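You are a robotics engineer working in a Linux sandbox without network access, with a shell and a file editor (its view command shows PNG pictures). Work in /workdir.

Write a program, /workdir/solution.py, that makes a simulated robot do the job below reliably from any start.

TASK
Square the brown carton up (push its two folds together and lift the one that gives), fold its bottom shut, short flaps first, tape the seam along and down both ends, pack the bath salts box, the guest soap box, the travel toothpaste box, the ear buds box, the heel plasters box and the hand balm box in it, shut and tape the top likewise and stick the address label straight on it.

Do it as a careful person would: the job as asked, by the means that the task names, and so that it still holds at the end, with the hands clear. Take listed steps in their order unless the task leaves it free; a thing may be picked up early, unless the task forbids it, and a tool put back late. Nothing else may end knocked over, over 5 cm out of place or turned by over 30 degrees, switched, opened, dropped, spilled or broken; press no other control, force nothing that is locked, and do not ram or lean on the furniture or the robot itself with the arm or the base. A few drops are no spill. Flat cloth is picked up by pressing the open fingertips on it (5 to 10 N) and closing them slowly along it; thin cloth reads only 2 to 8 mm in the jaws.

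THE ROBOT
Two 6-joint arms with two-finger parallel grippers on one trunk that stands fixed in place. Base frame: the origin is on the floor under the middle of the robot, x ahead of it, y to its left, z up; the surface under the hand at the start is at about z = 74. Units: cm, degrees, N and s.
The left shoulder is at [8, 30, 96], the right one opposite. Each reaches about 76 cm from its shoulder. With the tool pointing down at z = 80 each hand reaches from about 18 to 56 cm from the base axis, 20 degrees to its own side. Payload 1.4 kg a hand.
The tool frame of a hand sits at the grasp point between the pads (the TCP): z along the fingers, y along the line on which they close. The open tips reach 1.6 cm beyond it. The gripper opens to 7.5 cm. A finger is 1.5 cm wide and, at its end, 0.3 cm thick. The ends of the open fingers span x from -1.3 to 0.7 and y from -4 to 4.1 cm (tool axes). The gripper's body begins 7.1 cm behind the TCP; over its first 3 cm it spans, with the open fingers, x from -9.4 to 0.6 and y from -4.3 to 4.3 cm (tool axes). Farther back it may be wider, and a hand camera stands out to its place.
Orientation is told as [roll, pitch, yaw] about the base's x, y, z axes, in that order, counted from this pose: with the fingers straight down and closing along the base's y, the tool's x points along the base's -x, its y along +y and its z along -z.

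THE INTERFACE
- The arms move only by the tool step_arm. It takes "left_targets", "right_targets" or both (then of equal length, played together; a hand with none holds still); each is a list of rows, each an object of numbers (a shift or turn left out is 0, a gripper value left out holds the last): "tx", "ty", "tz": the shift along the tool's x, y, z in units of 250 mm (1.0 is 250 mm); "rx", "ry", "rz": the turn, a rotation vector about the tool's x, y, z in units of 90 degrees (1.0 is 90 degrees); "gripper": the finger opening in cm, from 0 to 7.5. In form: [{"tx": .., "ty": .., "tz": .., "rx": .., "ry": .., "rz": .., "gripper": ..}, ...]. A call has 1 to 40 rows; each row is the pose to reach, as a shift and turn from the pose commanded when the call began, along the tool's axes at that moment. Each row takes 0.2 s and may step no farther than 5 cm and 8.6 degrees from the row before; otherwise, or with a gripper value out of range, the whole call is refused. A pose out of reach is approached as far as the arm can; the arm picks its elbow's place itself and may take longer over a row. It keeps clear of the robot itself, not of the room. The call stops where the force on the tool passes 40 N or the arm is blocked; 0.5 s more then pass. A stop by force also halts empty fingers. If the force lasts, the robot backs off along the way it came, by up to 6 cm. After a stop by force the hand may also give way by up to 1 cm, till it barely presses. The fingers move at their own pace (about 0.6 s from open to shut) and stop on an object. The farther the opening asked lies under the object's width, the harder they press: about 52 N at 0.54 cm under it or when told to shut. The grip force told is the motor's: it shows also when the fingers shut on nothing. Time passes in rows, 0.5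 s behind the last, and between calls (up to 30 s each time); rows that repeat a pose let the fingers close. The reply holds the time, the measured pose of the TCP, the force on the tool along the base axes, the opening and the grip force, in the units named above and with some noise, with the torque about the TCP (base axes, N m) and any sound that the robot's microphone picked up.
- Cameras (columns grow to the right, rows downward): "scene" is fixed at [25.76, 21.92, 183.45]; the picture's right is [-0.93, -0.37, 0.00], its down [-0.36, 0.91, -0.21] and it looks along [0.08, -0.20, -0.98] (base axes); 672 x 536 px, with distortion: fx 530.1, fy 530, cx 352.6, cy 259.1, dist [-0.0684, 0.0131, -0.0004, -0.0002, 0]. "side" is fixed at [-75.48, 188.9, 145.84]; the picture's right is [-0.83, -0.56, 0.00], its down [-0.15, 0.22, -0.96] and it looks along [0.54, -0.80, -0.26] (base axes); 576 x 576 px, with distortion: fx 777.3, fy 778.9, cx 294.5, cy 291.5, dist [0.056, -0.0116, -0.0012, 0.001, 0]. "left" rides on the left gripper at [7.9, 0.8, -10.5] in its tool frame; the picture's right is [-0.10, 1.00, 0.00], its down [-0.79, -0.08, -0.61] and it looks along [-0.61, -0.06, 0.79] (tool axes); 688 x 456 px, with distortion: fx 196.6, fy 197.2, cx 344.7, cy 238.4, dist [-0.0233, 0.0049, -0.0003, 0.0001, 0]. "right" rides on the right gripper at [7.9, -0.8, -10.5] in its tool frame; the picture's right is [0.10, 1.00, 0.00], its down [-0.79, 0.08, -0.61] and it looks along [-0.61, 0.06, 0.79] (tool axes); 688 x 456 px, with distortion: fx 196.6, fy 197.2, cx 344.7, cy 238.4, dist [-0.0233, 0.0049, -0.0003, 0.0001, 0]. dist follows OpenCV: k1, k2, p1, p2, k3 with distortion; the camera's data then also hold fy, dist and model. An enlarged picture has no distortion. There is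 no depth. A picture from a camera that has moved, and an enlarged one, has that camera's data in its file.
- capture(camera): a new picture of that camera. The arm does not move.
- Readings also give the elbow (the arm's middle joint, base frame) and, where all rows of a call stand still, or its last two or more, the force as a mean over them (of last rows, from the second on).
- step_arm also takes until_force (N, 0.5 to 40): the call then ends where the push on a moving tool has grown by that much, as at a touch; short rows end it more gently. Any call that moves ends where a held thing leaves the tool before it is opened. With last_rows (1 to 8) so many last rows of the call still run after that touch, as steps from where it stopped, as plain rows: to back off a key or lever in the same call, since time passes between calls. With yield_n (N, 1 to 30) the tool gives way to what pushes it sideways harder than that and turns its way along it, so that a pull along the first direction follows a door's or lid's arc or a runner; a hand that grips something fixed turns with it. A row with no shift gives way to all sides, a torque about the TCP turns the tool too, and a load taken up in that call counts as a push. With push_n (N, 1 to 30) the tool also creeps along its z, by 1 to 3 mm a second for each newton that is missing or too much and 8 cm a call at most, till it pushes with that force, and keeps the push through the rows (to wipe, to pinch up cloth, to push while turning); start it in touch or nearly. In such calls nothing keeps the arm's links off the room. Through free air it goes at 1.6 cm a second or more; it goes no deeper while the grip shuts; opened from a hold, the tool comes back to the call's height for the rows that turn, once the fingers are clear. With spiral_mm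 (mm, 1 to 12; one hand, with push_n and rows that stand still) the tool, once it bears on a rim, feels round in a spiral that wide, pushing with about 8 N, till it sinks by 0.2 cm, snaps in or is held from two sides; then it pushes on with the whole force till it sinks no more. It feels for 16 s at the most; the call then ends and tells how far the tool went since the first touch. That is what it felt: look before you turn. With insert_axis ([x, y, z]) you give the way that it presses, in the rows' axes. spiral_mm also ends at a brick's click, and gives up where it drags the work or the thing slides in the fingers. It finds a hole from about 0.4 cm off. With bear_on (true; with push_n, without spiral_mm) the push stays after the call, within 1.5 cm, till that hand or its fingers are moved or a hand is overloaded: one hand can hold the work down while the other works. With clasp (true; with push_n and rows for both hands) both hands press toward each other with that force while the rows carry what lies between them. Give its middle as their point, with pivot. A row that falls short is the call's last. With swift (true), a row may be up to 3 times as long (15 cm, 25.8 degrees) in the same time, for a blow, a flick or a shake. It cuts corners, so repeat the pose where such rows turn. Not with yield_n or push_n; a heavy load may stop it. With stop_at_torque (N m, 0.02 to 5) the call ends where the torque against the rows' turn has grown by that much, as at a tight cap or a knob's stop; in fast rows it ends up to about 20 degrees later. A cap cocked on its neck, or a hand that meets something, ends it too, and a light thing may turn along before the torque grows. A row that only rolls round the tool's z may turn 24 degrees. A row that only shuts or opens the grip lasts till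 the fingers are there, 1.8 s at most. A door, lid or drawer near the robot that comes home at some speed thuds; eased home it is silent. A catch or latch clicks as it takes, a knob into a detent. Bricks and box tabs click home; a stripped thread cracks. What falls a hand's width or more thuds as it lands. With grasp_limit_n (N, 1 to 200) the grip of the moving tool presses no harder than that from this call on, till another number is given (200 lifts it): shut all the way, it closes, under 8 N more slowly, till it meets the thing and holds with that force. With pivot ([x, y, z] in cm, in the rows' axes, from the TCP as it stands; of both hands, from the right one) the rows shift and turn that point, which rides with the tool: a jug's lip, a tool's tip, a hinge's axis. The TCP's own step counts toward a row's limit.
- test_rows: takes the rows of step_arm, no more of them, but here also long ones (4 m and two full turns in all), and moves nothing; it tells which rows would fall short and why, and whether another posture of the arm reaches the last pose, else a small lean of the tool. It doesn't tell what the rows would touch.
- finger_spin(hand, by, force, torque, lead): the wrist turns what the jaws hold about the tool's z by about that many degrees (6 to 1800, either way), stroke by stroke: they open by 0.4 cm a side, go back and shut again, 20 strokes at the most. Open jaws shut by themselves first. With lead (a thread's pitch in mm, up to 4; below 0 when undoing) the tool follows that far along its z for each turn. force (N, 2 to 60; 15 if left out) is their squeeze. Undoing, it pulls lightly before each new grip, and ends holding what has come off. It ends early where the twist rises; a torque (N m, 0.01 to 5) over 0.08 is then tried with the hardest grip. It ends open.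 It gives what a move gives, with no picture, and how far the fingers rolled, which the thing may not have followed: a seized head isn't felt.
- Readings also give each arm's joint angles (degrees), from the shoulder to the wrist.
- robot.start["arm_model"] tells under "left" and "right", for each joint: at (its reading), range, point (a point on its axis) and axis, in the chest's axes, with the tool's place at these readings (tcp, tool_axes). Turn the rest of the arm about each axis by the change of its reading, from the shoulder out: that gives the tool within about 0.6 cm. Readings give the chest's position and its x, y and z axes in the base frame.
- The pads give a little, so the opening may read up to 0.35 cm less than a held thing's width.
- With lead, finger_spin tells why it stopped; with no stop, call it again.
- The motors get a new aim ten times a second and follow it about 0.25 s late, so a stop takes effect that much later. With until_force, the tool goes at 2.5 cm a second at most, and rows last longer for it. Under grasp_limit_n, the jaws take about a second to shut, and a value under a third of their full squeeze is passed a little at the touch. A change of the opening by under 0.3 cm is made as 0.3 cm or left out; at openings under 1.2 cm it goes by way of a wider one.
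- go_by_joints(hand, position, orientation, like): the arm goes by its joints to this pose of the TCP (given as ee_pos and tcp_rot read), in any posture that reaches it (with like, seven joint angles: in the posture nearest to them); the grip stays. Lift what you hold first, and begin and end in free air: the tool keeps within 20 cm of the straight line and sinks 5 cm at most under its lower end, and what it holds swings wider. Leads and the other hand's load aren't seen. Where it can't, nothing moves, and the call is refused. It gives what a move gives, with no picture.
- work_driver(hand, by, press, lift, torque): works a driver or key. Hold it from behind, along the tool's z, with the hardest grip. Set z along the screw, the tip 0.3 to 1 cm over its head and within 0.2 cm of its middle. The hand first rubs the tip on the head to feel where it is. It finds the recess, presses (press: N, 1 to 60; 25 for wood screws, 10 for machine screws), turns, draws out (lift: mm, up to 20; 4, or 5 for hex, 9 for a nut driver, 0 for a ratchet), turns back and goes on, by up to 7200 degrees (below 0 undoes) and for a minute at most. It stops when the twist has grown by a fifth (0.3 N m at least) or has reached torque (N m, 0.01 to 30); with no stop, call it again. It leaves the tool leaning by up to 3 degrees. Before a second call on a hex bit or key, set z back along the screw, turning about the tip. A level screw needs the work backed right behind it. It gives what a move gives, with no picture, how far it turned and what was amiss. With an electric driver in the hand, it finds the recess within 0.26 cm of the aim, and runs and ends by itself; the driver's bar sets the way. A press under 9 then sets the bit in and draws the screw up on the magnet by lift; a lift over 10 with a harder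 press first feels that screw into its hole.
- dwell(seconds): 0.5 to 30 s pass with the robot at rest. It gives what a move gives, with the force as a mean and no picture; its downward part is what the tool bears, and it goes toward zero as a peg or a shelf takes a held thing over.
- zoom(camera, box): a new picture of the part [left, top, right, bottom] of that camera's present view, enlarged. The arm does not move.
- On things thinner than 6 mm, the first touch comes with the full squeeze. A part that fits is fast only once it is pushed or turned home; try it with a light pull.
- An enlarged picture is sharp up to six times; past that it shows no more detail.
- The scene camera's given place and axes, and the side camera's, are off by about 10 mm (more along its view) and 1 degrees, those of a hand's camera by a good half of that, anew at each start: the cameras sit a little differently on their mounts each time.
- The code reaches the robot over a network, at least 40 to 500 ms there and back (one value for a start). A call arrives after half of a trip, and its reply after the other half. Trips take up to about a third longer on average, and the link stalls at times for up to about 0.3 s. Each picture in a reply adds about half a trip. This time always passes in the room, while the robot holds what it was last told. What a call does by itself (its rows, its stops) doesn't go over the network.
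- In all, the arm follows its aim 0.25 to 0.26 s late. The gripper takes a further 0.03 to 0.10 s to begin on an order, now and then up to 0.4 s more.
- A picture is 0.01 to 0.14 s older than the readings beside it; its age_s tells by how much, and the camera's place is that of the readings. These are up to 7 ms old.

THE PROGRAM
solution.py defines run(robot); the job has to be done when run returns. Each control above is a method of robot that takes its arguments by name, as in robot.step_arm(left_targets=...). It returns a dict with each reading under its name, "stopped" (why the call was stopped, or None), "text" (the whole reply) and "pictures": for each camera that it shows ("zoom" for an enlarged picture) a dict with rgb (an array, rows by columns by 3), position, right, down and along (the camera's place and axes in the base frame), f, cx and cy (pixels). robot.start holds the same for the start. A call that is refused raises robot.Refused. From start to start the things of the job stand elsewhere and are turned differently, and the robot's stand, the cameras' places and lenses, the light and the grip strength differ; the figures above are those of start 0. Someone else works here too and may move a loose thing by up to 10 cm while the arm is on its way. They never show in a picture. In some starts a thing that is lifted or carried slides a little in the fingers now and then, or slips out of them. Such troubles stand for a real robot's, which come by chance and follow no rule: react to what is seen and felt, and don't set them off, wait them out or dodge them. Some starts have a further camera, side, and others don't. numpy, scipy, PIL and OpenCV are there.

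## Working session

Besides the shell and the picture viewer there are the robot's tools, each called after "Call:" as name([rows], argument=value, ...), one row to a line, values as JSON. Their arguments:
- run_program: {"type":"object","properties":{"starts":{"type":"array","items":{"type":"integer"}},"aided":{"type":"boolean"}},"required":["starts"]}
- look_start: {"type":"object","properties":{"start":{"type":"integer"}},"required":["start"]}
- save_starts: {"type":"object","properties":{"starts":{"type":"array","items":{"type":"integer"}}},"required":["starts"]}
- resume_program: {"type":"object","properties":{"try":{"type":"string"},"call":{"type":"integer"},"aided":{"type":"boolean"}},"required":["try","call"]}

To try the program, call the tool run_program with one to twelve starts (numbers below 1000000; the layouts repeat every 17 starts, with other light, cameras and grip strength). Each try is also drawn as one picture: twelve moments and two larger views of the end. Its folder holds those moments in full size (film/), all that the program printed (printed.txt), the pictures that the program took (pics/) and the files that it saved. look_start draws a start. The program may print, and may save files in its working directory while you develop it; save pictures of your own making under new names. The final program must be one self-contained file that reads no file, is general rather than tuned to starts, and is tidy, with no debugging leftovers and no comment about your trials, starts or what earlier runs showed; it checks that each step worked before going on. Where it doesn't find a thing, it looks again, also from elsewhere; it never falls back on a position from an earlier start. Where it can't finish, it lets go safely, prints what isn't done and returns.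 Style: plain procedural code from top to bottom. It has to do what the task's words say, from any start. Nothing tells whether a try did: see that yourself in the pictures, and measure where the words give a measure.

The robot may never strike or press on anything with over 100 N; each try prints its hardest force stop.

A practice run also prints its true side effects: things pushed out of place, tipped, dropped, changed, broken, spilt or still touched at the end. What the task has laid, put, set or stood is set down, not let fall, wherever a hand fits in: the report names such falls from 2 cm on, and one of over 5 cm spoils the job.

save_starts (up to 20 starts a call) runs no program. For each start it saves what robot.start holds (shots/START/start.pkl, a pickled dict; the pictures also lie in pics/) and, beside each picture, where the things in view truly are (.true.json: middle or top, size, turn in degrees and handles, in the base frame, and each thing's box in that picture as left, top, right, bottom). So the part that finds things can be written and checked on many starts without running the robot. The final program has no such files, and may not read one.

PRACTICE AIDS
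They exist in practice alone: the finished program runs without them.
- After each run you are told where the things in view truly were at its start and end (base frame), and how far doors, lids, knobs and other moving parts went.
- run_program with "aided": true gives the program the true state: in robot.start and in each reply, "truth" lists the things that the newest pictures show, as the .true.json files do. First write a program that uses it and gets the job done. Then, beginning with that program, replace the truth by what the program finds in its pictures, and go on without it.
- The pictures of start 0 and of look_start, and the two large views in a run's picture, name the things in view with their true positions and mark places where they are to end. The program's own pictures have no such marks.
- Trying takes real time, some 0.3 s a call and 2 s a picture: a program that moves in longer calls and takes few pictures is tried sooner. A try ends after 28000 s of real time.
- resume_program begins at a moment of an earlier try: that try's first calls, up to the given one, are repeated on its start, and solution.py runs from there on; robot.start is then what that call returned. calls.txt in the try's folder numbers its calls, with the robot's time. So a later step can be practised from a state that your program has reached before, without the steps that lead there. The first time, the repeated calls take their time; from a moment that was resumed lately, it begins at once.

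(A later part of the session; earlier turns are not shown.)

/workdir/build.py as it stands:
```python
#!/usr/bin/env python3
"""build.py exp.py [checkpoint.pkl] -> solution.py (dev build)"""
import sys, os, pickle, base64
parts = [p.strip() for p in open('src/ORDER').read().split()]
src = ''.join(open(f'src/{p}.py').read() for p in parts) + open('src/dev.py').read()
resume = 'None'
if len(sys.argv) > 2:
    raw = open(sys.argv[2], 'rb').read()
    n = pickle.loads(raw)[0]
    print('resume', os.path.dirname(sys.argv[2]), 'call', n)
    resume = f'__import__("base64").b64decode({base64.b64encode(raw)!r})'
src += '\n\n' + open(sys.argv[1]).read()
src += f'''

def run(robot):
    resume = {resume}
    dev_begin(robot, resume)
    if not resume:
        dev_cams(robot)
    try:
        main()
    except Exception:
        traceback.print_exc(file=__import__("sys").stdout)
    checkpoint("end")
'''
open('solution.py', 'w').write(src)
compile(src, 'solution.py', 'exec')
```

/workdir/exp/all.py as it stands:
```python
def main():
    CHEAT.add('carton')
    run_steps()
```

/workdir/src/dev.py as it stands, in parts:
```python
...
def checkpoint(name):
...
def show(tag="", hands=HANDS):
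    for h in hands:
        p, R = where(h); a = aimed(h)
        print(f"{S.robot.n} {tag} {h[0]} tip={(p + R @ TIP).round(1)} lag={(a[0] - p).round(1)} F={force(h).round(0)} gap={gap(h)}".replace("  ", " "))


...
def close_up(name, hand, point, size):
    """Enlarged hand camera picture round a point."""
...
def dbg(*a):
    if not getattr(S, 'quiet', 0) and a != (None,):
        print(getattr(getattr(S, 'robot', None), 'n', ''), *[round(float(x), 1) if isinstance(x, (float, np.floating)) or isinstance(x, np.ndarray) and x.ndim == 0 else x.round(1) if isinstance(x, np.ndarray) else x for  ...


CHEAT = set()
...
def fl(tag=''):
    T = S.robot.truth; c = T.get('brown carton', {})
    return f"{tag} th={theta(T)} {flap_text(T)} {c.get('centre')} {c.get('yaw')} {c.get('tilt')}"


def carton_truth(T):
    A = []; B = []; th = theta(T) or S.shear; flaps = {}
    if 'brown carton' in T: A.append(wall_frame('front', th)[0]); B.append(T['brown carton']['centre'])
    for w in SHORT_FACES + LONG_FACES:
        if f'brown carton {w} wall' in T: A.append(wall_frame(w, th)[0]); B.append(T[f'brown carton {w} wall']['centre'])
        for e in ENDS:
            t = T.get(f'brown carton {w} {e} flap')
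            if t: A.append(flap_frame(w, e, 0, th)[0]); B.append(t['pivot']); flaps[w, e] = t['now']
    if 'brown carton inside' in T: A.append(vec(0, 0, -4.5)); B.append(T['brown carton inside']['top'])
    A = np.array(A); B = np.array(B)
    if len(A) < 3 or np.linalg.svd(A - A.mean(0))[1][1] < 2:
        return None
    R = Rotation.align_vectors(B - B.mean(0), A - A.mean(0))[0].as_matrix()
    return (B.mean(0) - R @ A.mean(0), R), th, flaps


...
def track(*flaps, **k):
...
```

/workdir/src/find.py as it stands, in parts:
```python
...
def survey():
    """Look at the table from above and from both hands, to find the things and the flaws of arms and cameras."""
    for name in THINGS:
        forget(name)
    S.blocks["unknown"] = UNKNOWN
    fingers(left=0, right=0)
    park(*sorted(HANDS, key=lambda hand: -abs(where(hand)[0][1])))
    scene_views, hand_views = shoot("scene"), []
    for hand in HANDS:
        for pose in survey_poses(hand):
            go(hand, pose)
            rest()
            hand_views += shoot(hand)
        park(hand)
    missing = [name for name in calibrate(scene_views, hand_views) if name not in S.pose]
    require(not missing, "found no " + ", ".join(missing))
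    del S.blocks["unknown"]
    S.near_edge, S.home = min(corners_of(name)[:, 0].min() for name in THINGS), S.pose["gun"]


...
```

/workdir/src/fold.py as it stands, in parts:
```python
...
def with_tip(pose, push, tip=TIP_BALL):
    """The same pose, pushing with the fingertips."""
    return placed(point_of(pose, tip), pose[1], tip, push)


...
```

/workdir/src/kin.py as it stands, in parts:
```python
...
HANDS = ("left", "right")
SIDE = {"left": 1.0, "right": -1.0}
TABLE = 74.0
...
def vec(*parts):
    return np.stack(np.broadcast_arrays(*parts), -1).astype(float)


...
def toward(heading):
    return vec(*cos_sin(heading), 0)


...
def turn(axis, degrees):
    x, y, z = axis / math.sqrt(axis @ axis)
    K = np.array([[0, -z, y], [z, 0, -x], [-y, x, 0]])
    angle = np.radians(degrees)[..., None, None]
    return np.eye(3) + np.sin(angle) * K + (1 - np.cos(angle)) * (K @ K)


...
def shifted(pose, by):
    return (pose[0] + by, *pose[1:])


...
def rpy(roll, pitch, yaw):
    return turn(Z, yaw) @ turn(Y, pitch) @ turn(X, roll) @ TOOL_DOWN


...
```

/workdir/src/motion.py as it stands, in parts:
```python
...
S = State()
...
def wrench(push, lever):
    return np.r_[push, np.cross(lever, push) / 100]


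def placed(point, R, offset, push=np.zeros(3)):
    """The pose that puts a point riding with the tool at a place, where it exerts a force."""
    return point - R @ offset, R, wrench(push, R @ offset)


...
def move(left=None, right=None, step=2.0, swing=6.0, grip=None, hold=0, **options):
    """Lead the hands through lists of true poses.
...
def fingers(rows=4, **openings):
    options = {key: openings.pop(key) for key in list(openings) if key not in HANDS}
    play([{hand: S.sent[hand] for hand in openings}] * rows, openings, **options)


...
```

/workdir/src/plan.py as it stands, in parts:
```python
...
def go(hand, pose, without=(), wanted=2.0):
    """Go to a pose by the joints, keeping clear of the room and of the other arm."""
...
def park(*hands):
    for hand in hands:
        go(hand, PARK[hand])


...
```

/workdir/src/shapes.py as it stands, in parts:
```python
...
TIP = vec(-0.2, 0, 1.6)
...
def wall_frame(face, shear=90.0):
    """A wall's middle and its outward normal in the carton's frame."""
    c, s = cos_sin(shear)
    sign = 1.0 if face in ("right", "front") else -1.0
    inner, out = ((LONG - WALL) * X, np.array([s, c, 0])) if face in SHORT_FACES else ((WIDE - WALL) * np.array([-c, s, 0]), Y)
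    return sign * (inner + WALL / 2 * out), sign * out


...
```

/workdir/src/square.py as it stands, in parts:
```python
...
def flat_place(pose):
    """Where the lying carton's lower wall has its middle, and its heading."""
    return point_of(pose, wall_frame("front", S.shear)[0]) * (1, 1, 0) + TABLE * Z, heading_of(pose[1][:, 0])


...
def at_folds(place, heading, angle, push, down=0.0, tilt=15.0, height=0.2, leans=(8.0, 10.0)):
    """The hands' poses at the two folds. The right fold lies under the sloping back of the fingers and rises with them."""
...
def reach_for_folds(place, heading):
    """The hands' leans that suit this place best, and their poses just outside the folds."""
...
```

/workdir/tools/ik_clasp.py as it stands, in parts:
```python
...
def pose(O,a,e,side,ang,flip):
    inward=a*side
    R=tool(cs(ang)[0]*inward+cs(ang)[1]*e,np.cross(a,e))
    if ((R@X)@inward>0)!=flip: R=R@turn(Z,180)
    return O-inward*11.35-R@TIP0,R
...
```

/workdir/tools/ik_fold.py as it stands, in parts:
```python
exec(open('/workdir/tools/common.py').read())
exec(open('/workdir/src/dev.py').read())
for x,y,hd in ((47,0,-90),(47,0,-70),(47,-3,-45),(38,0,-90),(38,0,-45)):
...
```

Call:
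run_program(starts=[5], aided=true)

```text
start 5: the program ran to its end; ended at 184 s after 65 calls; force stops 0; side effects: none; picture: runs/079_start5/film.png
truly, at the start (base frame, cm): brown carton middle [50.3, 3.5, 74.2], turned -90.0 degrees; bath salts box middle [52.3, 31.6, 76.0], turned -140.0 degrees; brown carton inside top [45.8, 3.5, 81.8], turned -90.0 degrees; guest soap box middle [43.6, 20.6, 75.5], turned 149.0 degrees; travel toothpaste box middle [70.2, 3.2, 75.4], turned -93.0 degrees; ear buds box middle [60.4, -30.4, 75.9], turned 28.0 degrees; heel plasters box middle [54.5, 46.1, 75.2], turned -149.0 degrees; hand balm box middle [46.7, -31.2, 76.0], turned -75.0 degrees; address label middle [69.8, 25.5, 81.5], turned -74.0 degrees; brown carton back bottom flap middle [41.3, -11.5, 75.1], turned to 0.0 degrees (shut 90.0, open 0.0); brown carton right bottom flap middle [41.7, -15.0, 74.4], turned to -0.0 degrees (shut 90.0, open 0.0); brown carton back wall middle [50.2, -11.5, 75.1], turned to 178.0 degrees (shut 90.0, open 0.0); brown carton front bottom flap middle [41.4, 3.5, 74.2], turned to 0.0 degrees (shut 90.0, open 0.0); brown carton left bottom flap middle [41.8, 7.0, 74.8], turned to 0.0 degrees (shut 90.0, open 0.0); brown carton left wall middle [50.3, 7.0, 74.8], turned to 2.0 degrees (shut 90.0, open 0.0); brown carton back top flap middle [59.1, -11.5, 75.1], turned to 0.0 degrees (shut 90.0, open 0.0)
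truly, at the end (base frame, cm): brown carton middle [50.3, 3.5, 74.2], turned -90.0 degrees; bath salts box middle [52.3, 31.6, 76.0], turned -140.0 degrees; brown carton inside top [45.8, 3.5, 81.8], turned -90.0 degrees; guest soap box middle [43.6, 20.6, 75.5], turned 149.0 degrees; travel toothpaste box middle [70.2, 3.2, 75.4], turned -93.0 degrees; ear buds box middle [60.4, -30.4, 75.9], turned 28.0 degrees; heel plasters box middle [54.5, 46.1, 75.2], turned -149.0 degrees; hand balm box middle [46.7, -31.2, 76.0], turned -75.0 degrees; address label middle [69.8, 25.5, 81.5], turned -74.0 degrees
truly, parts that move: brown carton back bottom flap turns from 90 (shut) to 0 (open) degrees: 0 at the start, 0 to 0 on the way, 0 at the end; brown carton right bottom flap turns from 90 (shut) to 0 (open) degrees: -0 at the start, -0 to -0 on the way, -0 at the end; brown carton back wall turns from 90 (shut) to 0 (open) degrees: 178 at the start, 178 to 178 on the way, 178 at the end; brown carton front bottom flap turns from 90 (shut) to 0 (open) degrees: 0 at the start, 0 to 0 on the way, 0 at the end; brown carton left bottom flap turns from 90 (shut) to 0 (open) degrees: 0 at the start, 0 to 0 on the way, 0 at the end; brown carton left wall turns from 90 (shut) to 0 (open) degrees: 2 at the start, 2 to 2 on the way, 2 at the end; brown carton back top flap turns from 90 (shut) to 0 (open) degrees: 0 at the start, 0 to 0 on the way, 0 at the end; brown carton left top flap turns from 90 (shut) to 0 (open) degrees: 0 at the start, 0 to 0 on the way, 0 at the end
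Traceback (most recent call last):
  File "solution.py", line 2607, in run
    main()
    ~~~~^^
  File "solution.py", line 2598, in main
    run_steps()
    ~~~~~~~~~^^
  File "solution.py", line 2590, in run_steps
    step(*args)
    ~~~~^^^^^^^
  File "solution.py", line 1185, in survey
    require(not missing, "found no " + ", ".join(missing))
    ~~~~~~~^^^^^^^^^^^^^^^^^^^^^^^^^^^^^^^^^^^^^^^^^^^^^^^
  File "solution.py", line 190, in require
    raise Trouble(complaint)
<run_path>.Trouble: found no carton, leaflet, gun, label, heel plasters box, travel toothpaste box, guest soap box, bath salts box, hand balm box, ear buds box
== checkpoint end at call 65 t=184.1
```

```bash
cd /workdir; cat > tools/sub.py <<'E'
def sub(f,a,b):
    f='/workdir/src/'+f+'.py'
    s=open(f).read(); assert s.count(a)==1,(f,a,s.count(a)); open(f,'w').write(s.replace(a,b))
def redef(f,name,new):
    import re
    f='/workdir/src/'+f+'.py'; s=open(f).read()
    m=list(re.finditer(r'^def %s\(.*?(?=\n\n\n|\n\Z)'%name,s,flags=re.S|re.M)); assert len(m)==1,(name,len(m))
    open(f,'w').write(s[:m[0].start()]+new.strip('\n')+s[m[0].end():] if new else s[:m[0].start()]+s[m[0].end()+3:])
E
python3 - <<'E'
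exec(open('/workdir/tools/sub.py').read())
sub('find','''    del S.blocks["unknown"]
''','')
sub('find','''        park(hand)
    missing =''','''        park(hand)
    del S.blocks["unknown"]
    missing =''')
E
python3 build.py exp/all.py; for n in 5 0 1 9 10 11; do echo "== $n"; grep -v '^[0-9]* *$' tmp/dry/$n.txt | grep -E 'FAILED|first_good|lay |raise|break|overbend' | cut -c1-60 | tr '\n' ';' | sed 's/(array(//g; s/(hd[^;]*//g'; echo; done
```

```text
== 5
    if not c and 'missed' not in w: raise Trouble(w);0 first_good 15 3.0;DONE lay the tape gun ready cpu 0 sim 20;72 first_good 1 1.5;72 raise [44., -5., 74.]), -65) 1.5 ;94 break short 1.8 ;126 overbend 0.6 ;138 first_good 1 2.2;148 break long 2.2 ;217 first_good 18 0.8;217 lay [50., -7., 74.]), -44) 0.8 2.3;DONE lay the carton over cpu 8 sim 65;233 first_good 1 2.0;233 raise [47., -7., 74.]), -24) 2.0 ;375 break short 2.1 ;406 overbend 0.6 ;418 first_good 6 1.6;428 break long 2.0 ;FAILED tape the top Trouble('a place is out of reach');
== 0
0 first_good 1 3.6;DONE lay the tape gun ready cpu 0 sim 24;51 first_good 1 1.5;51 raise [44., -5., 74.]), -65) 1.5 ;73 break short 1.8 ;104 overbend 0.6 ;116 first_good 1 2.2;126 break long 2.2 ;195 first_good 18 0.8;195 lay [50., -7., 74.]), -44) 0.8 2.0;DONE lay the carton over cpu 8 sim 66;211 first_good 1 2.0;211 raise [47., -7., 74.]), -24) 2.0 ;366 break short 1.8 ;397 overbend 0.6 ;409 first_good 3 1.6;419 break long 2.5 ;
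== 1
0 first_good 15 3.3;DONE lay the tape gun ready cpu 0 sim 23;51 first_good 1 1.5;51 raise [44., -5., 74.]), -65) 1.5 ;73 break short 1.8 ;104 overbend 0.6 ;116 first_good 1 2.2;126 break long 2.2 ;195 first_good 18 0.8;195 lay [50., -7., 74.]), -54) 0.8 2.2;DONE lay the carton over cpu 8 sim 66;211 first_good 1 2.0;211 raise [47., -7., 74.]), -24) 2.0 ;346 break short 2.3 ;377 overbend 0.6 ;389 first_good 9 1.6;399 break long 2.5 ;
== 9
0 first_good 1 3.8;DONE lay the tape gun ready cpu 0 sim 21;74 first_good 1 1.5;74 raise [44., -5., 74.]), -65) 1.5 ;96 break short 1.8 ;128 overbend 0.6 ;140 first_good 1 2.2;150 break long 2.2 ;219 first_good 18 0.8;219 lay [50., -7., 74.]), -44) 0.8 2.5;DONE lay the carton over cpu 7 sim 66;235 first_good 1 2.0;235 raise [47., -7., 74.]), -24) 2.0 ;356 break short 1.9 ;387 overbend 0.6 ;399 first_good 9 1.6;409 break long 2.5 ;
== 10
0 first_good 1 3.6;DONE lay the tape gun ready cpu 0 sim 19;60 first_good 1 1.5;60 raise [44., -5., 74.]), -65) 1.5 ;82 break short 1.9 ;114 overbend 0.6 ;126 first_good 10 2.0;136 break long 2.0 ;205 first_good 18 0.8;205 lay [ 47., -11.,  74.]), -54) 0.8 2.0;DONE lay the carton over cpu 7 sim 65;221 first_good 2 1.2;221 raise [47., -7., 74.]), -24) 1.2 ;FAILED stand the carton upright Trouble('the arm finds no fr;
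== 11
0 first_good 1 4.6;DONE lay the tape gun ready cpu 0 sim 20;60 first_good 1 1.5;60 raise [44., -5., 74.]), -65) 1.5 ;82 break short 2.4 ;114 overbend 0.6 ;126 first_good 1 2.2;136 break long 2.2 ;205 first_good 18 0.8;205 lay [50., -7., 74.]), -54) 0.8 2.3;DONE lay the carton over cpu 9 sim 66;221 first_good 2 1.3;221 raise [47., -7., 74.]), -24) 1.3 ;364 break short 1.8 ;395 overbend 0.6 ;407 first_good 27 1.5;417 break long 2.5 ;
```

Call:
run_program(starts=[5], aided=true)

```text
start 5: the program ran to its end; ended at 375 s after 177 calls; force stops 1, the hardest at 40 N; side effects: none; picture: runs/080_start5/film.png
truly, at the start (base frame, cm): brown carton middle [50.3, 3.5, 74.2], turned -90.0 degrees; bath salts box middle [52.3, 31.6, 76.0], turned -140.0 degrees; brown carton inside top [45.8, 3.5, 81.8], turned -90.0 degrees; guest soap box middle [43.6, 20.6, 75.5], turned 149.0 degrees; travel toothpaste box middle [70.2, 3.2, 75.4], turned -93.0 degrees; ear buds box middle [60.4, -30.4, 75.9], turned 28.0 degrees; heel plasters box middle [54.5, 46.1, 75.2], turned -149.0 degrees; hand balm box middle [46.7, -31.2, 76.0], turned -75.0 degrees; address label middle [69.8, 25.5, 81.5], turned -74.0 degrees; brown carton back bottom flap middle [41.3, -11.5, 75.1], turned to 0.0 degrees (shut 90.0, open 0.0); brown carton right bottom flap middle [41.7, -15.0, 74.4], turned to -0.0 degrees (shut 90.0, open 0.0); brown carton back wall middle [50.2, -11.5, 75.1], turned to 178.0 degrees (shut 90.0, open 0.0); brown carton front bottom flap middle [41.4, 3.5, 74.2], turned to 0.0 degrees (shut 90.0, open 0.0); brown carton left bottom flap middle [41.8, 7.0, 74.8], turned to 0.0 degrees (shut 90.0, open 0.0); brown carton left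 wall middle [50.3, 7.0, 74.8], turned to 2.0 degrees (shut 90.0, open 0.0); brown carton back top flap middle [59.1, -11.5, 75.1], turned to 0.0 degrees (shut 90.0, open 0.0)
truly, at the end (base frame, cm): brown carton middle [49.8, 1.7, 74.2], turned -94.0 degrees; bath salts box middle [52.3, 31.6, 76.0], turned -140.0 degrees; brown carton inside top [45.3, 2.0, 81.8], turned -94.0 degrees; guest soap box middle [40.0, 39.8, 75.5], turned -163.0 degrees; travel toothpaste box middle [52.7, 56.0, 75.4], turned 23.0 degrees; ear buds box middle [63.6, -35.9, 75.9], turned -7.0 degrees; heel plasters box middle [54.5, 46.1, 75.2], turned -149.0 degrees; hand balm box middle [48.1, -36.0, 76.0], turned 172.0 degrees; address label middle [69.8, 25.5, 81.5], turned -74.0 degrees; brown carton left wall middle [50.0, 5.2, 74.8], turned to 2.0 degrees (shut 90.0, open 0.0); brown carton left bottom flap middle [41.5, 5.7, 74.8], turned to 0.1 degrees (shut 90.0, open 0.0); brown carton left top flap middle [58.5, 4.6, 74.8], turned to 0.3 degrees (shut 90.0, open 0.0); brown carton front bottom flap middle [40.9, 2.3, 74.2], turned to 0.3 degrees (shut 90.0, open 0.0); brown carton right wall middle [48.5, -16.8, 74.4], turned to 2.0 degrees (shut 90.0, open 0.0); brown carton back wall middle [48.8, -13.3, 75.1], turned to 178.0 degrees (shut 90.0, open 0.0); brown carton right bottom flap middle [40.1, -16.2, 74.4], turned to 0.0 degrees (shut 90.0, open 0.0)
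truly, parts that move: brown carton back bottom flap turns from 90 (shut) to 0 (open) degrees: 0 at the start, 0 to 0 on the way, 0 at the end; brown carton right bottom flap turns from 90 (shut) to 0 (open) degrees: -0 at the start, -0 to -0 on the way, 0 at the end; brown carton back wall turns from 90 (shut) to 0 (open) degrees: 178 at the start, 178 to 178 on the way, 178 at the end; brown carton front bottom flap turns from 90 (shut) to 0 (open) degrees: 0 at the start, 0 to 0.3 on the way, 0.3 at the end; brown carton left bottom flap turns from 90 (shut) to 0 (open) degrees: 0 at the start, 0 to 0.1 on the way, 0.1 at the end; brown carton left wall turns from 90 (shut) to 0 (open) degrees: 2 at the start, 2 to 2 on the way, 2 at the end; brown carton back top flap turns from 90 (shut) to 0 (open) degrees: 0 at the start, 0 to 0 on the way, 0 at the end; brown carton left top flap turns from 90 (shut) to 0 (open) degrees: 0 at the start, 0 to 0.3 on the way, 0.3 at the end
st -0.1,0.1,-1 moved 0.1
101 SEEN hand  0.1,0.0,0 moved 0.1
102 shift hand balm box right [1.5 1.5 0.5] (hd -75 lean 6 q [ 44.   6. -99.]) (hd 172 lean 6 q [71.  0.  0.]) [ 48. -36.  76.]
107 SEEN hand  0.1,0.2,0 moved 0.2
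109 gap 4.7 4.8
118 SEEN hand  0.1,0.1,-1 moved 0.2
121 SEEN ear b 0.1,-0.1,-1 moved 0.1
122 shift ear buds box right [1.5 1.5 0.4] (hd 27 lean 30 q [ 31. -15. -27.]) (hd -6 lean 30 q [35. -0. -0.]) [ 64.  -36.   75.9]
128 SEEN ear b 0.1,0.0,1 moved 0.1
130 gap 4.7 4.8
138 SEEN ear b 0.1,0.0,0 moved 0.4
141 SEEN trave -0.0,0.2,0 moved 0.1
142 shift travel toothpaste box left [-0.2  1.2 -0.4] (hd -50 lean 55 q [13. 27. 32.]) (hd 29 lean 54 q [-33.   1.   1.]) [52.  56.  75.4]
148 SEEN trave -0.1,0.1,1 moved 0.1
150 gap 3.8 3.4
158 SEEN trave -0.3,0.3,1 moved 0.5
DONE make room cpu 11 == checkpoint 03 at call 158 t=341.6
161 TRACK true [50.2 -3.3 75. ] hd -91 up [ 0.01 -0.98 -0.19] th 2  | prior (-0.0,-0.5,-0.4) hd 1.3 sh 0  | seen (-0.1,-0.6,-0.2) hd 1.2 sh 1  0.95
161 folds left 10.0 2.5
161 folds right 10.0 2.5
168 TRACK true [50.2 -3.3 75.2] hd -92 up [-0.01 -0.98 -0.19] th 2  | prior (0.0,0.0,-0.2) hd 0.5 sh 0  | seen (0.2,2.1,1.9) hd 1.4 sh -0  0.34
168 folds left 10.0 2.5
168 folds right 10.0 2.5
170 slid th=2.0  [50.0, 4.0, 74.2] -92.0 0
171 2.0 th=2.0  [49.9, 4.0, 74.2] -92.0 0
172 9.0 th=2.0  [49.4, 3.9, 74.4] -94.0 1
173 16.0 th=2.0  [49.2, 3.9, 74.7] -95.0 3
174 30.0 th=2.0  [49.3, 4.0, 75.7] -95.0 7
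175 50.0 th=2.0  [49.4, 4.2, 76.8] -94.0 14
176 70.0 th=2.0  [49.5, 6.4, 77.9] -92.0 20
  [call 177 step_arm: stopped in row 7 (left hand): the force on the tool passed its limit at 40 N (the readings are from after the ]
Traceback (most recent call last):
  File "solution.py", line 2607, in run
    main()
    ~~~~^^
  File "solution.py", line 2598, in main
    run_steps()
    ~~~~~~~~~^^
  File "solution.py", line 2590, in run_steps
    step(*args)
    ~~~~^^^^^^^
  File "solution.py", line 1626, in square_up
    push_folds_together(strength)
    ~~~~~~~~~~~~~~~~~~~^^^^^^^^^^
  File "solution.py", line 1612, in push_folds_together
    move([poses["left"]], [poses["right"]], step=1.0)
    ~~~~^^^^^^^^^^^^^^^^^^^^^^^^^^^^^^^^^^^^^^^^^^^^^
  File "solution.py", line 317, in move
    play(rows + rows[-1:] * hold, grip, **options)
    ~~~~^^^^^^^^^^^^^^^^^^^^^^^^^^^^^^^^^^^^^^^^^^
  File "solution.py", line 339, in play
    raise Trouble("a move was stopped")
<run_path>.Trouble: a move was stopped
== checkpoint end at call 177 t=375.0
```

```bash
cd /workdir; ls runs/080_start5/film runs/080_start5/*.pkl | head -40; tail -22 runs/080_start5/calls.txt | cut -c1-150; grep -l "at_folds\|SQUAR\|def fold_pose\|square" exp/*.py | tail; ls -t exp | head -5
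```

```text
runs/080_start5/ck_01.pkl
runs/080_start5/ck_02.pkl
runs/080_start5/ck_03.pkl
runs/080_start5/ck_end.pkl
runs/080_start5/rec_0067_relocate.pkl
runs/080_start5/rec_0071_relocate.pkl
runs/080_start5/rec_0081_relocate.pkl
runs/080_start5/rec_0087_relocate.pkl
runs/080_start5/rec_0098_relocate.pkl
runs/080_start5/rec_0101_relocate.pkl
runs/080_start5/rec_0107_relocate.pkl
runs/080_start5/rec_0118_relocate.pkl
runs/080_start5/rec_0121_relocate.pkl
runs/080_start5/rec_0128_relocate.pkl
runs/080_start5/rec_0138_relocate.pkl
runs/080_start5/rec_0141_relocate.pkl
runs/080_start5/rec_0148_relocate.pkl
runs/080_start5/rec_0158_relocate.pkl
runs/080_start5/rec_0161_track.pkl
runs/080_start5/rec_0168_track.pkl

runs/080_start5/film:
00_0s.png
01_13s.png
02_45s.png
03_80s.png
04_106s.png
05_129s.png
06_172s.png
07_207s.png
08_241s.png
09_274s.png
10_322s.png
11_375s.png
156 341.6 s step_arm
157 341.7 s zoom
158 341.9 s zoom
159 342.1 s zoom
160 342.2 s zoom
161 342.4 s zoom
162 344.3 s step_arm
163 349.3 s step_arm
164 355.6 s step_arm
165 359.1 s step_arm
166 359.2 s zoom
167 359.4 s zoom
168 359.5 s zoom
169 361.9 s step_arm
170 364.9 s step_arm
171 365.9 s step_arm
172 367.8 s step_arm
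173 368.8 s step_arm
174 370.0 s step_arm
175 371.4 s step_arm
176 372.9 s step_arm
177 375.0 s step_arm
exp/e14.py
exp/e15.py
exp/e23.py
all.py
e53.py
e52.py
e51.py
e50.py
```

View /workdir/runs/080_start5/film.png

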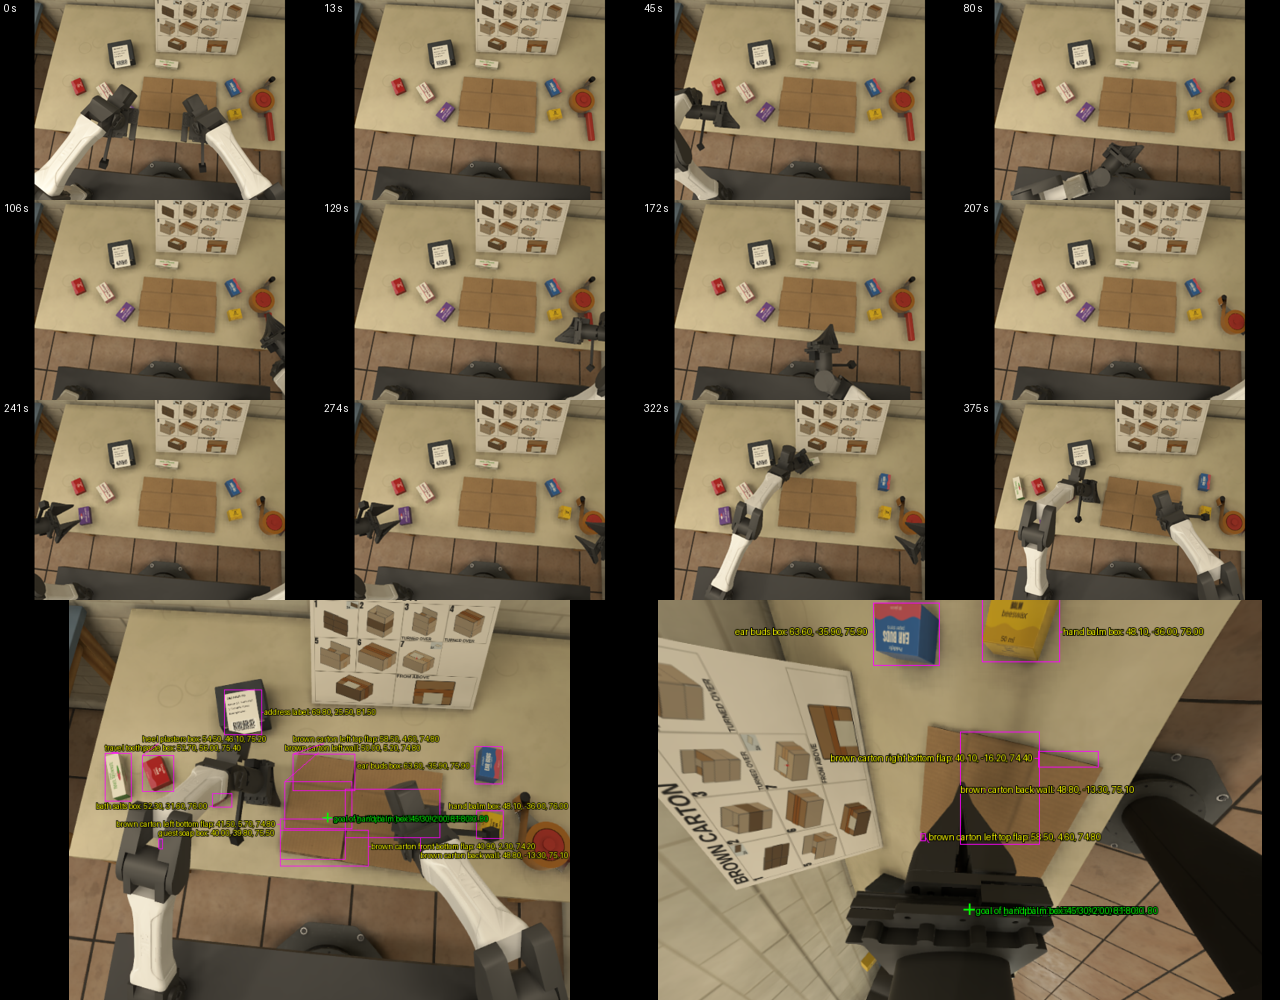

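```bash
cd /workdir; cat exp/e23.py; diff old/src2/square.py src/square.py 2>&1 | head -60; grep -n "th=\|^[0-9]* *[0-9]* l tip" runs/023_start5/printed.txt | head -30
```

```text
def main():
    O,H=hinges('bottom'); fl('start')
    def frame_(h,Hh,psi,lean):
        n=Hh[h][1]; f=np.cross(n,Z); f*=np.sign(f[0])
        z=cs(psi)[0]*(-cs(lean)[0]*Z+cs(lean)[1]*n)+cs(psi)[1]*f
        y=cs(lean)[0]*n+cs(lean)[1]*Z
        return tool(z,-y*SIDE[h])
    psi={'left':30,'right':35}
    def G(h,Hh,up=0): return Hh[h][0]+(6.3+up)*Z,frame_(h,Hh,psi[h],0)
    O2=vec(44,-3,O[2]); e=turn(Z,-80)@X
    H2={h:(O2-SIDE[h]*11.17*e+4.7*Z,SIDE[h]*e) for h in HANDS}
    def P(h,a,g=3):
        t=np.clip(a/130,0,1)
        R=frame_(h,H2,psi[h]*(1-t)+12*t,22*np.clip(a/60,0,1))
        return tp(arc(*H2[h],5.2,a)+t*2*X,R,tip=vec(-0.2,SIDE[h]*g/2,1.6))
    for h in HANDS: need(h,[G(h,H,4),G(h,H),G(h,H2)]+[P(h,a) for a in (0,45,90,135)])
    print([apart(*[body_balls(h,P(h,a),3) for h in HANDS]) for a in (45,90,135)])
    for h in HANDS: swing_to(h,G(h,H,4.5))
    play({h:[S.sent[h]]*3 for h in HANDS},{h:5 for h in HANDS})
    move(*[[G(h,H)] for h in HANDS],step=1); play({h:[S.sent[h]]*5 for h in HANDS},{h:0 for h in HANDS}); fl('pinched')
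    move(*[[G(h,H2,0.3)] for h in HANDS],step=1); fl('squared'); show(); checkpoint('squared')
    play({h:[S.sent[h]]*4 for h in HANDS},{h:3 for h in HANDS}); fl('open'); snap('a0',O2+3*Z,50)
    def both(seq,**k): move(*[[P(h,a) for a in seq] for h in HANDS],**k)
    for top in (15,30,45,65,90,115,140):
        both(list(range(0,top,15))+[top],step=1.5,hold=2); fl(f'push {top}'); show()
        if top in (90,140): snap(f'a{top}',O2+3*Z,50)
        both(range(top,-10,-15),step=1.5,hold=1); fl('back')
    rest(10); fl('10 s')
    snap('b',O2+3*Z,50)
diff: old/src2/square.py: No such file or directory
2:5 l tip=[50. 14.1 74.2] lag=[ 0.3 0.4 -0. ] F=[0. 5. 1.] gap=0.0
```

```bash
cd /workdir; cat exp/e15.py | head -70; ls old old/*; for r in runs/01[4-9]_start5 runs/02[0-2]_start5; do echo $r; grep -c . $r/printed.txt; done
```

```text
def square():
    C,u,v,G=frame(); A0=C-11*u
    zl=0.2
    RL=G@rpy(-30,-8,0)
    RRf=lambda tilt,lean: G@turn(X,tilt)@turn(Y,-lean)@TOOL_DOWN@turn(Z,-90)
    RR=RRf(15,10); print(RR@X)
    BACK=vec(-1.3,0,1.6)
    A=A0; B=A+22*u
    swing_to('left',tp(A-1.5*u+8*Z,RL)); swing_to('right',tp(B+16.5*u+8*Z,RR,tip=BACK))
    move([tp(A-1.5*u+3*Z,RL)],[tp(B+16.5*u+3*Z,RR,tip=BACK)])
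    move([tp(A-1*u+zl*Z,RL,-3*Z),tp(A+zl*Z,RL,6*u-2*Z)],[tp(B+16.5*u+0.2*Z,RR,-2*Z,BACK),tp(B+15*u+0.3*Z,RR,-6*u,BACK)],step=0.7,hold=1); show()
    for th,F,sh,zl,tilt,Fz in ((0,10,0,.2,15,0),(9,12,0,.2,15,0),(9,22,0,.2,15,0),(15,18,0,.2,15,0),(25,12,0,.2,15,0),(35,8,0,.2,13,0),(50,6,0,.2,10,0),(65,5,0,.3,5,0),(85,4,0,.9,0,0),(90,4,7.5,.9,0,0),(105,4,7.5,.6,-5,2),(120,2,7.5,.6,-8,6)):
        A=A0+sh*u; B=A+22*u
        deep=min(1.5,0.6+th/40)
        K=B+15*(cs(th)[0]*u+cs(th)[1]*Z)+0.9*Z+0.35*cs(th)[1]*u
        RR=RRf(tilt,10+min(th,70)*0.3)
        if th>60: RL=G@rpy(-30-(th-60)/3,-8,0)
        d=unit(A-K); c=BACK+deep*vec(-0.7,0,-1)
        L=tp(A+zl*Z-0.35*cs(th)[1]*u,RL,-F*d*[1,1,0]-2*Z*(th<60)); R_=tp(K,RR,F*d-Fz*Z,c)
        move([L],[R_],step=1); carton_truth(f'{th} {slack("right",R_):.0f} {(aimed("right")[0]-where("right")[0]).round(1)}')
    snap('a',B,50)
    checkpoint('press')
    move([tp(A+zl*Z+14*unit(Z-u),RL)]); carton_truth('alone')
    for th,Fz in ((130,7),(138,6),(125,4),(110,2),(95,1),(85,0)):
        K=B+15*(cs(th)[0]*u+cs(th)[1]*Z)+0.6*Z+0.35*cs(th)[1]*u
        move(right=[tp(K,RR,-Fz*Z,c)],step=1,hold=1); carton_truth(th)
    move(right=[tp(K+5*u+3*Z,RR,tip=c)]); carton_truth('free')
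def main():
    dev_flaw(5)
    play({h:[S.sent[h]]*4 for h in HANDS},{'left':0,'right':0})
    square()
old/dev_ctx10.py

old:
dev_ctx10.py
src1
src2

old/src1:
ORDER
dev.py
kin.py
motion.py
plan.py
shapes.py

old/src2:
ORDER
dev.py
find.py
fold.py
kin.py
motion.py
pack.py
plan.py
see.py
shapes.py
tape.py
turn.py
runs/014_start5
38
runs/015_start5
9
runs/016_start5
9
runs/017_start5
37
runs/018_start5
8
runs/019_start5
29
runs/020_start5
19
runs/021_start5
24
runs/022_start5
41
```

```bash
cd /workdir; cut -c1-140 runs/019_start5/printed.txt | head -24;  cut -c1-140 runs/020_start5/printed.txt | head -20
```

```text
45 14 31.298222093343625 28.287577891694724
22 down gun ([54.1, -17.9, 89.3], -3.0, 86) model [ 53.9 -17.4  89.2] roller [ 61.4 -18.2  76.1] F [-3.  0.  8.] gap 2.18
23 58 gun ([52.9, -18.0, 89.0], -4.0, 85) model [ 52.7 -17.6  88.9] roller [ 60.5 -18.9  76.1] F [4. 0. 4.] gap 2.18
[('left_mean force', [-3.16, 1.72, 14.75]), ('right_mean force', [4.37, 0.86, 4.35]), ("right joints allow a turn about the tool's z of", [3
24 50 gun ([45.4, -18.7, 89.1], -7.0, 84) model [ 45.  -18.3  88.8] roller [ 52.8 -20.1  76. ] F [4. 2. 4.] gap 2.18
[('left_mean force', [-2.91, 1.62, 15.15]), ('right_mean force', [3.65, 1.21, 3.57]), ("right joints allow a turn about the tool's z of", [3
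27 up gun ([42.9, -17.9, 92.6], -2.0, 90) model [ 42.8 -17.2  92.9] roller [ 48.2 -17.3  78.9] F [-0.  0. -7.] gap 2.18
65 10 23.125182579618198 -1.6054561630722333
29 down gun ([49.4, -11.8, 86.3], -1.0, 88) model [ 49.1 -11.2  86.3] roller [ 60.3 -11.7  76.3] F [-1. -0.  5.] gap 2.18
30 58 gun ([48.1, -12.2, 86.1], -2.0, 87) model [ 47.7 -11.6  86.2] roller [ 59.1 -12.3  76.3] F [2. 0. 0.] gap 2.18
[('left_mean force', [-1.08, 1.28, 15.22]), ('right_mean force', [2.48, 0.1, 0.75]), ("right joints allow a turn about the tool's z of", [20
31 50 gun ([40.5, -12.4, 86.2], -4.0, 86) model [ 39.9 -11.8  86.2] roller [ 51.2 -12.9  76.3] F [ 2. -2.  4.] gap 2.18
[('left_mean force', [-1.35, 1.38, 14.99]), ('right_mean force', [2.55, -1.34, 5.33]), ("right joints allow a turn about the tool's z of", [
34 up gun ([39.0, -12.0, 89.7], -2.0, 90) model [ 38.7 -11.3  90.1] roller [ 48.7 -11.5  78.8] F [ -0.   0. -10.] gap 2.18
20 10 12.197086627697445 7.882963034980293
36 down gun ([60.0, -6.0, 91.4], -2.0, 90) model [60.1 -5.4 91.7] roller [60.4 -5.6 76.6] F [-5. -1. 10.] gap 2.18
37 58 gun ([59.5, -6.0, 91.4], -1.0, 90) model [59.4 -5.3 91.5] roller [60.4 -5.5 76.5] F [4. 0. 8.] gap 2.18
[('left_mean force', [-1.52, 1.39, 15.06]), ('right_mean force', [6.2, 0.15, 8.83]), ("right joints allow a turn about the tool's z of", [10
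38 50 gun ([52.2, -6.2, 91.4], -4.0, 88) model [52.  -5.6 91.4] roller [53.6 -6.2 76.4] F [ 5. -1.  7.] gap 2.18
[('left_mean force', [-1.75, 1.5, 14.72]), ('right_mean force', [5.15, -0.48, 6.52]), ("right joints allow a turn about the tool's z of", [0
41 up gun ([49.5, -6.1, 93.8], -5.0, 89) model [49.5 -5.3 94.4] roller [48.8 -5.5 79.4] F [ 5.  1. -6.] gap 2.18
45 22 31.298222093343625 28.287577891694724
43 down gun ([54.8, -19.1, 87.2], -9.0, 80) model [ 54.4 -18.7  86.5] roller [ 61.9 -21.1  73.7] F [ 1. -0.  9.] gap 2.35
44 58 gun ([53.7, -19.5, 87.1], -11.0, 79) model [ 53.2 -19.   86.3] roller [ 60.8 -21.8  73.7] F [8. 1. 4.] gap 2.35
45 8 10.83902778589129 5.17656376875523
22 air gun ([46.4, 5.1, 93.1], 8.0, 88) model [46.2  5.8 93.6] roller [52.5  6.9 80. ] F [-4. -2. -3.] gap 2.18
23 down gun ([46.9, 5.3, 89.8], 8.0, 89) model [46.6  5.8 90. ] roller [53.   6.9 76.4] F [-0. -1.  6.] gap 2.18
24 51 gun ([45.7, 5.2, 89.6], 7.0, 88) model [45.3  5.8 89.8] roller [52.   6.9 76.4] F [4. 2. 2.] gap 2.18
25 45 gun ([39.7, 5.3, 89.6], 7.0, 88) model [39.2  5.8 89.7] roller [45.9  6.8 76.3] F [4. 0. 2.] gap 2.18
26 up gun ([36.8, 5.1, 92.5], 7.0, 88) model [36.6  5.7 93. ] roller [42.7  6.8 79.4] F [-0. -1. -8.] gap 2.18
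45 15 10.83902778589129 5.17656376875523
29 air gun ([46.6, 5.4, 93.6], 8.0, 89) model [46.6  5.9 94.1] roller [53.   7.1 80.5] F [-4. -2. -4.] gap 2.18
30 down gun ([46.6, 5.5, 89.7], 8.0, 89) model [46.3  5.8 89.4] roller [52.5  6.7 75.7] F [-1. -1. 12.] gap 2.18
31 51 gun ([45.6, 5.2, 89.4], 8.0, 89) model [45.1  5.6 89. ] roller [51.6  6.4 75.5] F [3. 1. 8.] gap 2.19
32 45 gun ([39.8, 5.0, 89.3], 7.0, 89) model [39.2  5.3 88.9] roller [45.9  5.8 75.4] F [3. 1. 7.] gap 2.19
33 up gun ([36.9, 4.9, 92.2], 8.0, 89) model [36.7  5.5 92.7] roller [42.7  6.4 79. ] F [ 2. -1. -5.] gap 2.18
25 8 8.238066494965878 1.8670630032103048
36 air gun ([51.2, 6.3, 94.9], 8.0, 90) model [51.3  6.8 95.6] roller [52.9  7.1 80.6] F [-7. -2. -5.] gap 2.18
37 down gun ([51.5, 6.4, 91.2], 8.0, 90) model [51.5  6.8 91.6] roller [52.9  7.  76.6] F [-1.  0.  5.] gap 2.18
38 51 gun ([50.8, 6.2, 91.1], 9.0, 90) model [50.5  6.8 91.5] roller [52.5  7.2 76.6] F [6. 1. 2.] gap 2.18
39 45 gun ([44.9, 6.2, 91.1], 9.0, 90) model [44.6  6.8 91.4] roller [46.6  7.1 76.5] F [4. 1. 3.] gap 2.18
40 up gun ([41.9, 5.8, 93.6], 6.0, 89) model [41.8  6.5 94.2] roller [43.   6.6 79.2] F [ 3.  1. -6.] gap 2.18
== checkpoint end at call 42 t=85.3
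```

```bash
cd /workdir; python3 - <<'E'
exec(open('/workdir/tools/sub.py').read())
sub('dev',"""    if 'brown carton inside' in T: A.append(vec(0, 0, -4.5)); B.append(T['brown carton inside']['top'])
    A = np.array(A); B = np.array(B)
    if len(A) < 3 or np.linalg.svd(A - A.mean(0))[1][1] < 2:
        return None""","""    if 'brown carton inside' in T: A.append(wall_frame('front', th)[0] + vec(0, -7.675, -4.5)); B.append(T['brown carton inside']['top'])
    A = np.array(A); B = np.array(B)
    if len(A) < 3 or np.linalg.svd(A - A.mean(0))[1][1] < 2:
        return None""")
E
cat > exp/q1.py <<'E'
def at_pads(place, heading, push, out=0.0, leans=(10,10), down=4):
    along, frame = toward(heading), turn(Z, heading + 90)
    spots = {"left": place - (11+out) * along, "right": place + (26+out) * along}
    return {h: placed(spots[h] + 0.2*Z, frame @ rpy(-22*SIDE[h], -lean, 0), vec(-0.2, 2.0*SIDE[h], 1.6), push*SIDE[h]*along - down*Z) for h,lean in zip(HANDS,leans)}
def main():
    CHEAT.add('carton')
    track()
    start=flat_place(S.pose['carton']); end=vec(46,0,TABLE),-80.
    fingers(left=4,right=4)
    o=at_pads(*start,0,1.5,down=0)
    for h in HANDS: go(h,shifted(o[h],4*Z))
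    track()
    o=at_pads(*start,0,1.5)
    move(**{h:[o[h]] for h in HANDS},step=0.8); show('down')
    o=at_pads(*start,9)
    move(**{h:[o[h]] for h in HANDS},step=0.8); show('sq'); dbg(fl())
    for t in (0.5,1):
        o=at_pads(start[0]+t*(end[0]-start[0]),start[1]+t*(end[1]-start[1]),9)
        move(**{h:[o[h]] for h in HANDS},step=0.8); show('slid'); dbg(fl())
    o=at_pads(*end,0,1.5,down=0)
    move(**{h:[o[h],shifted(o[h],4*Z)] for h in HANDS},step=0.8); dbg(fl('off'))
    track()
    start=flat_place(S.pose['carton'])
    leans, outside = reach_for_folds(*start)
    fingers(left=0, right=0)
    for hand in HANDS:
        go(hand, shifted(outside[hand], 4 * Z))
    checkpoint('pre')
    move(**{hand: [shifted(pose, 3 * Z), with_tip(pose, -4 * Z)] for hand, pose in outside.items()}, step=0.8); show('down')
    for stage,push in ((2,6),(2,12),(6,16),(9,20),(9,24)):
        poses = at_folds(*start, stage, push)
        poses['left']=(*poses['left'][:2], poses['left'][2]+wrench(-4*Z,poses['left'][1]@TIP))
        move([poses["left"]], [poses["right"]], step=1.0); show(push); dbg(fl(stage))
    close_up('l','left',start[0]-11*toward(start[1]),8)
E
python3 build.py exp/q1.py runs/080_start5/ck_03.pkl
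```

```text
resume runs/080_start5 call 158
```

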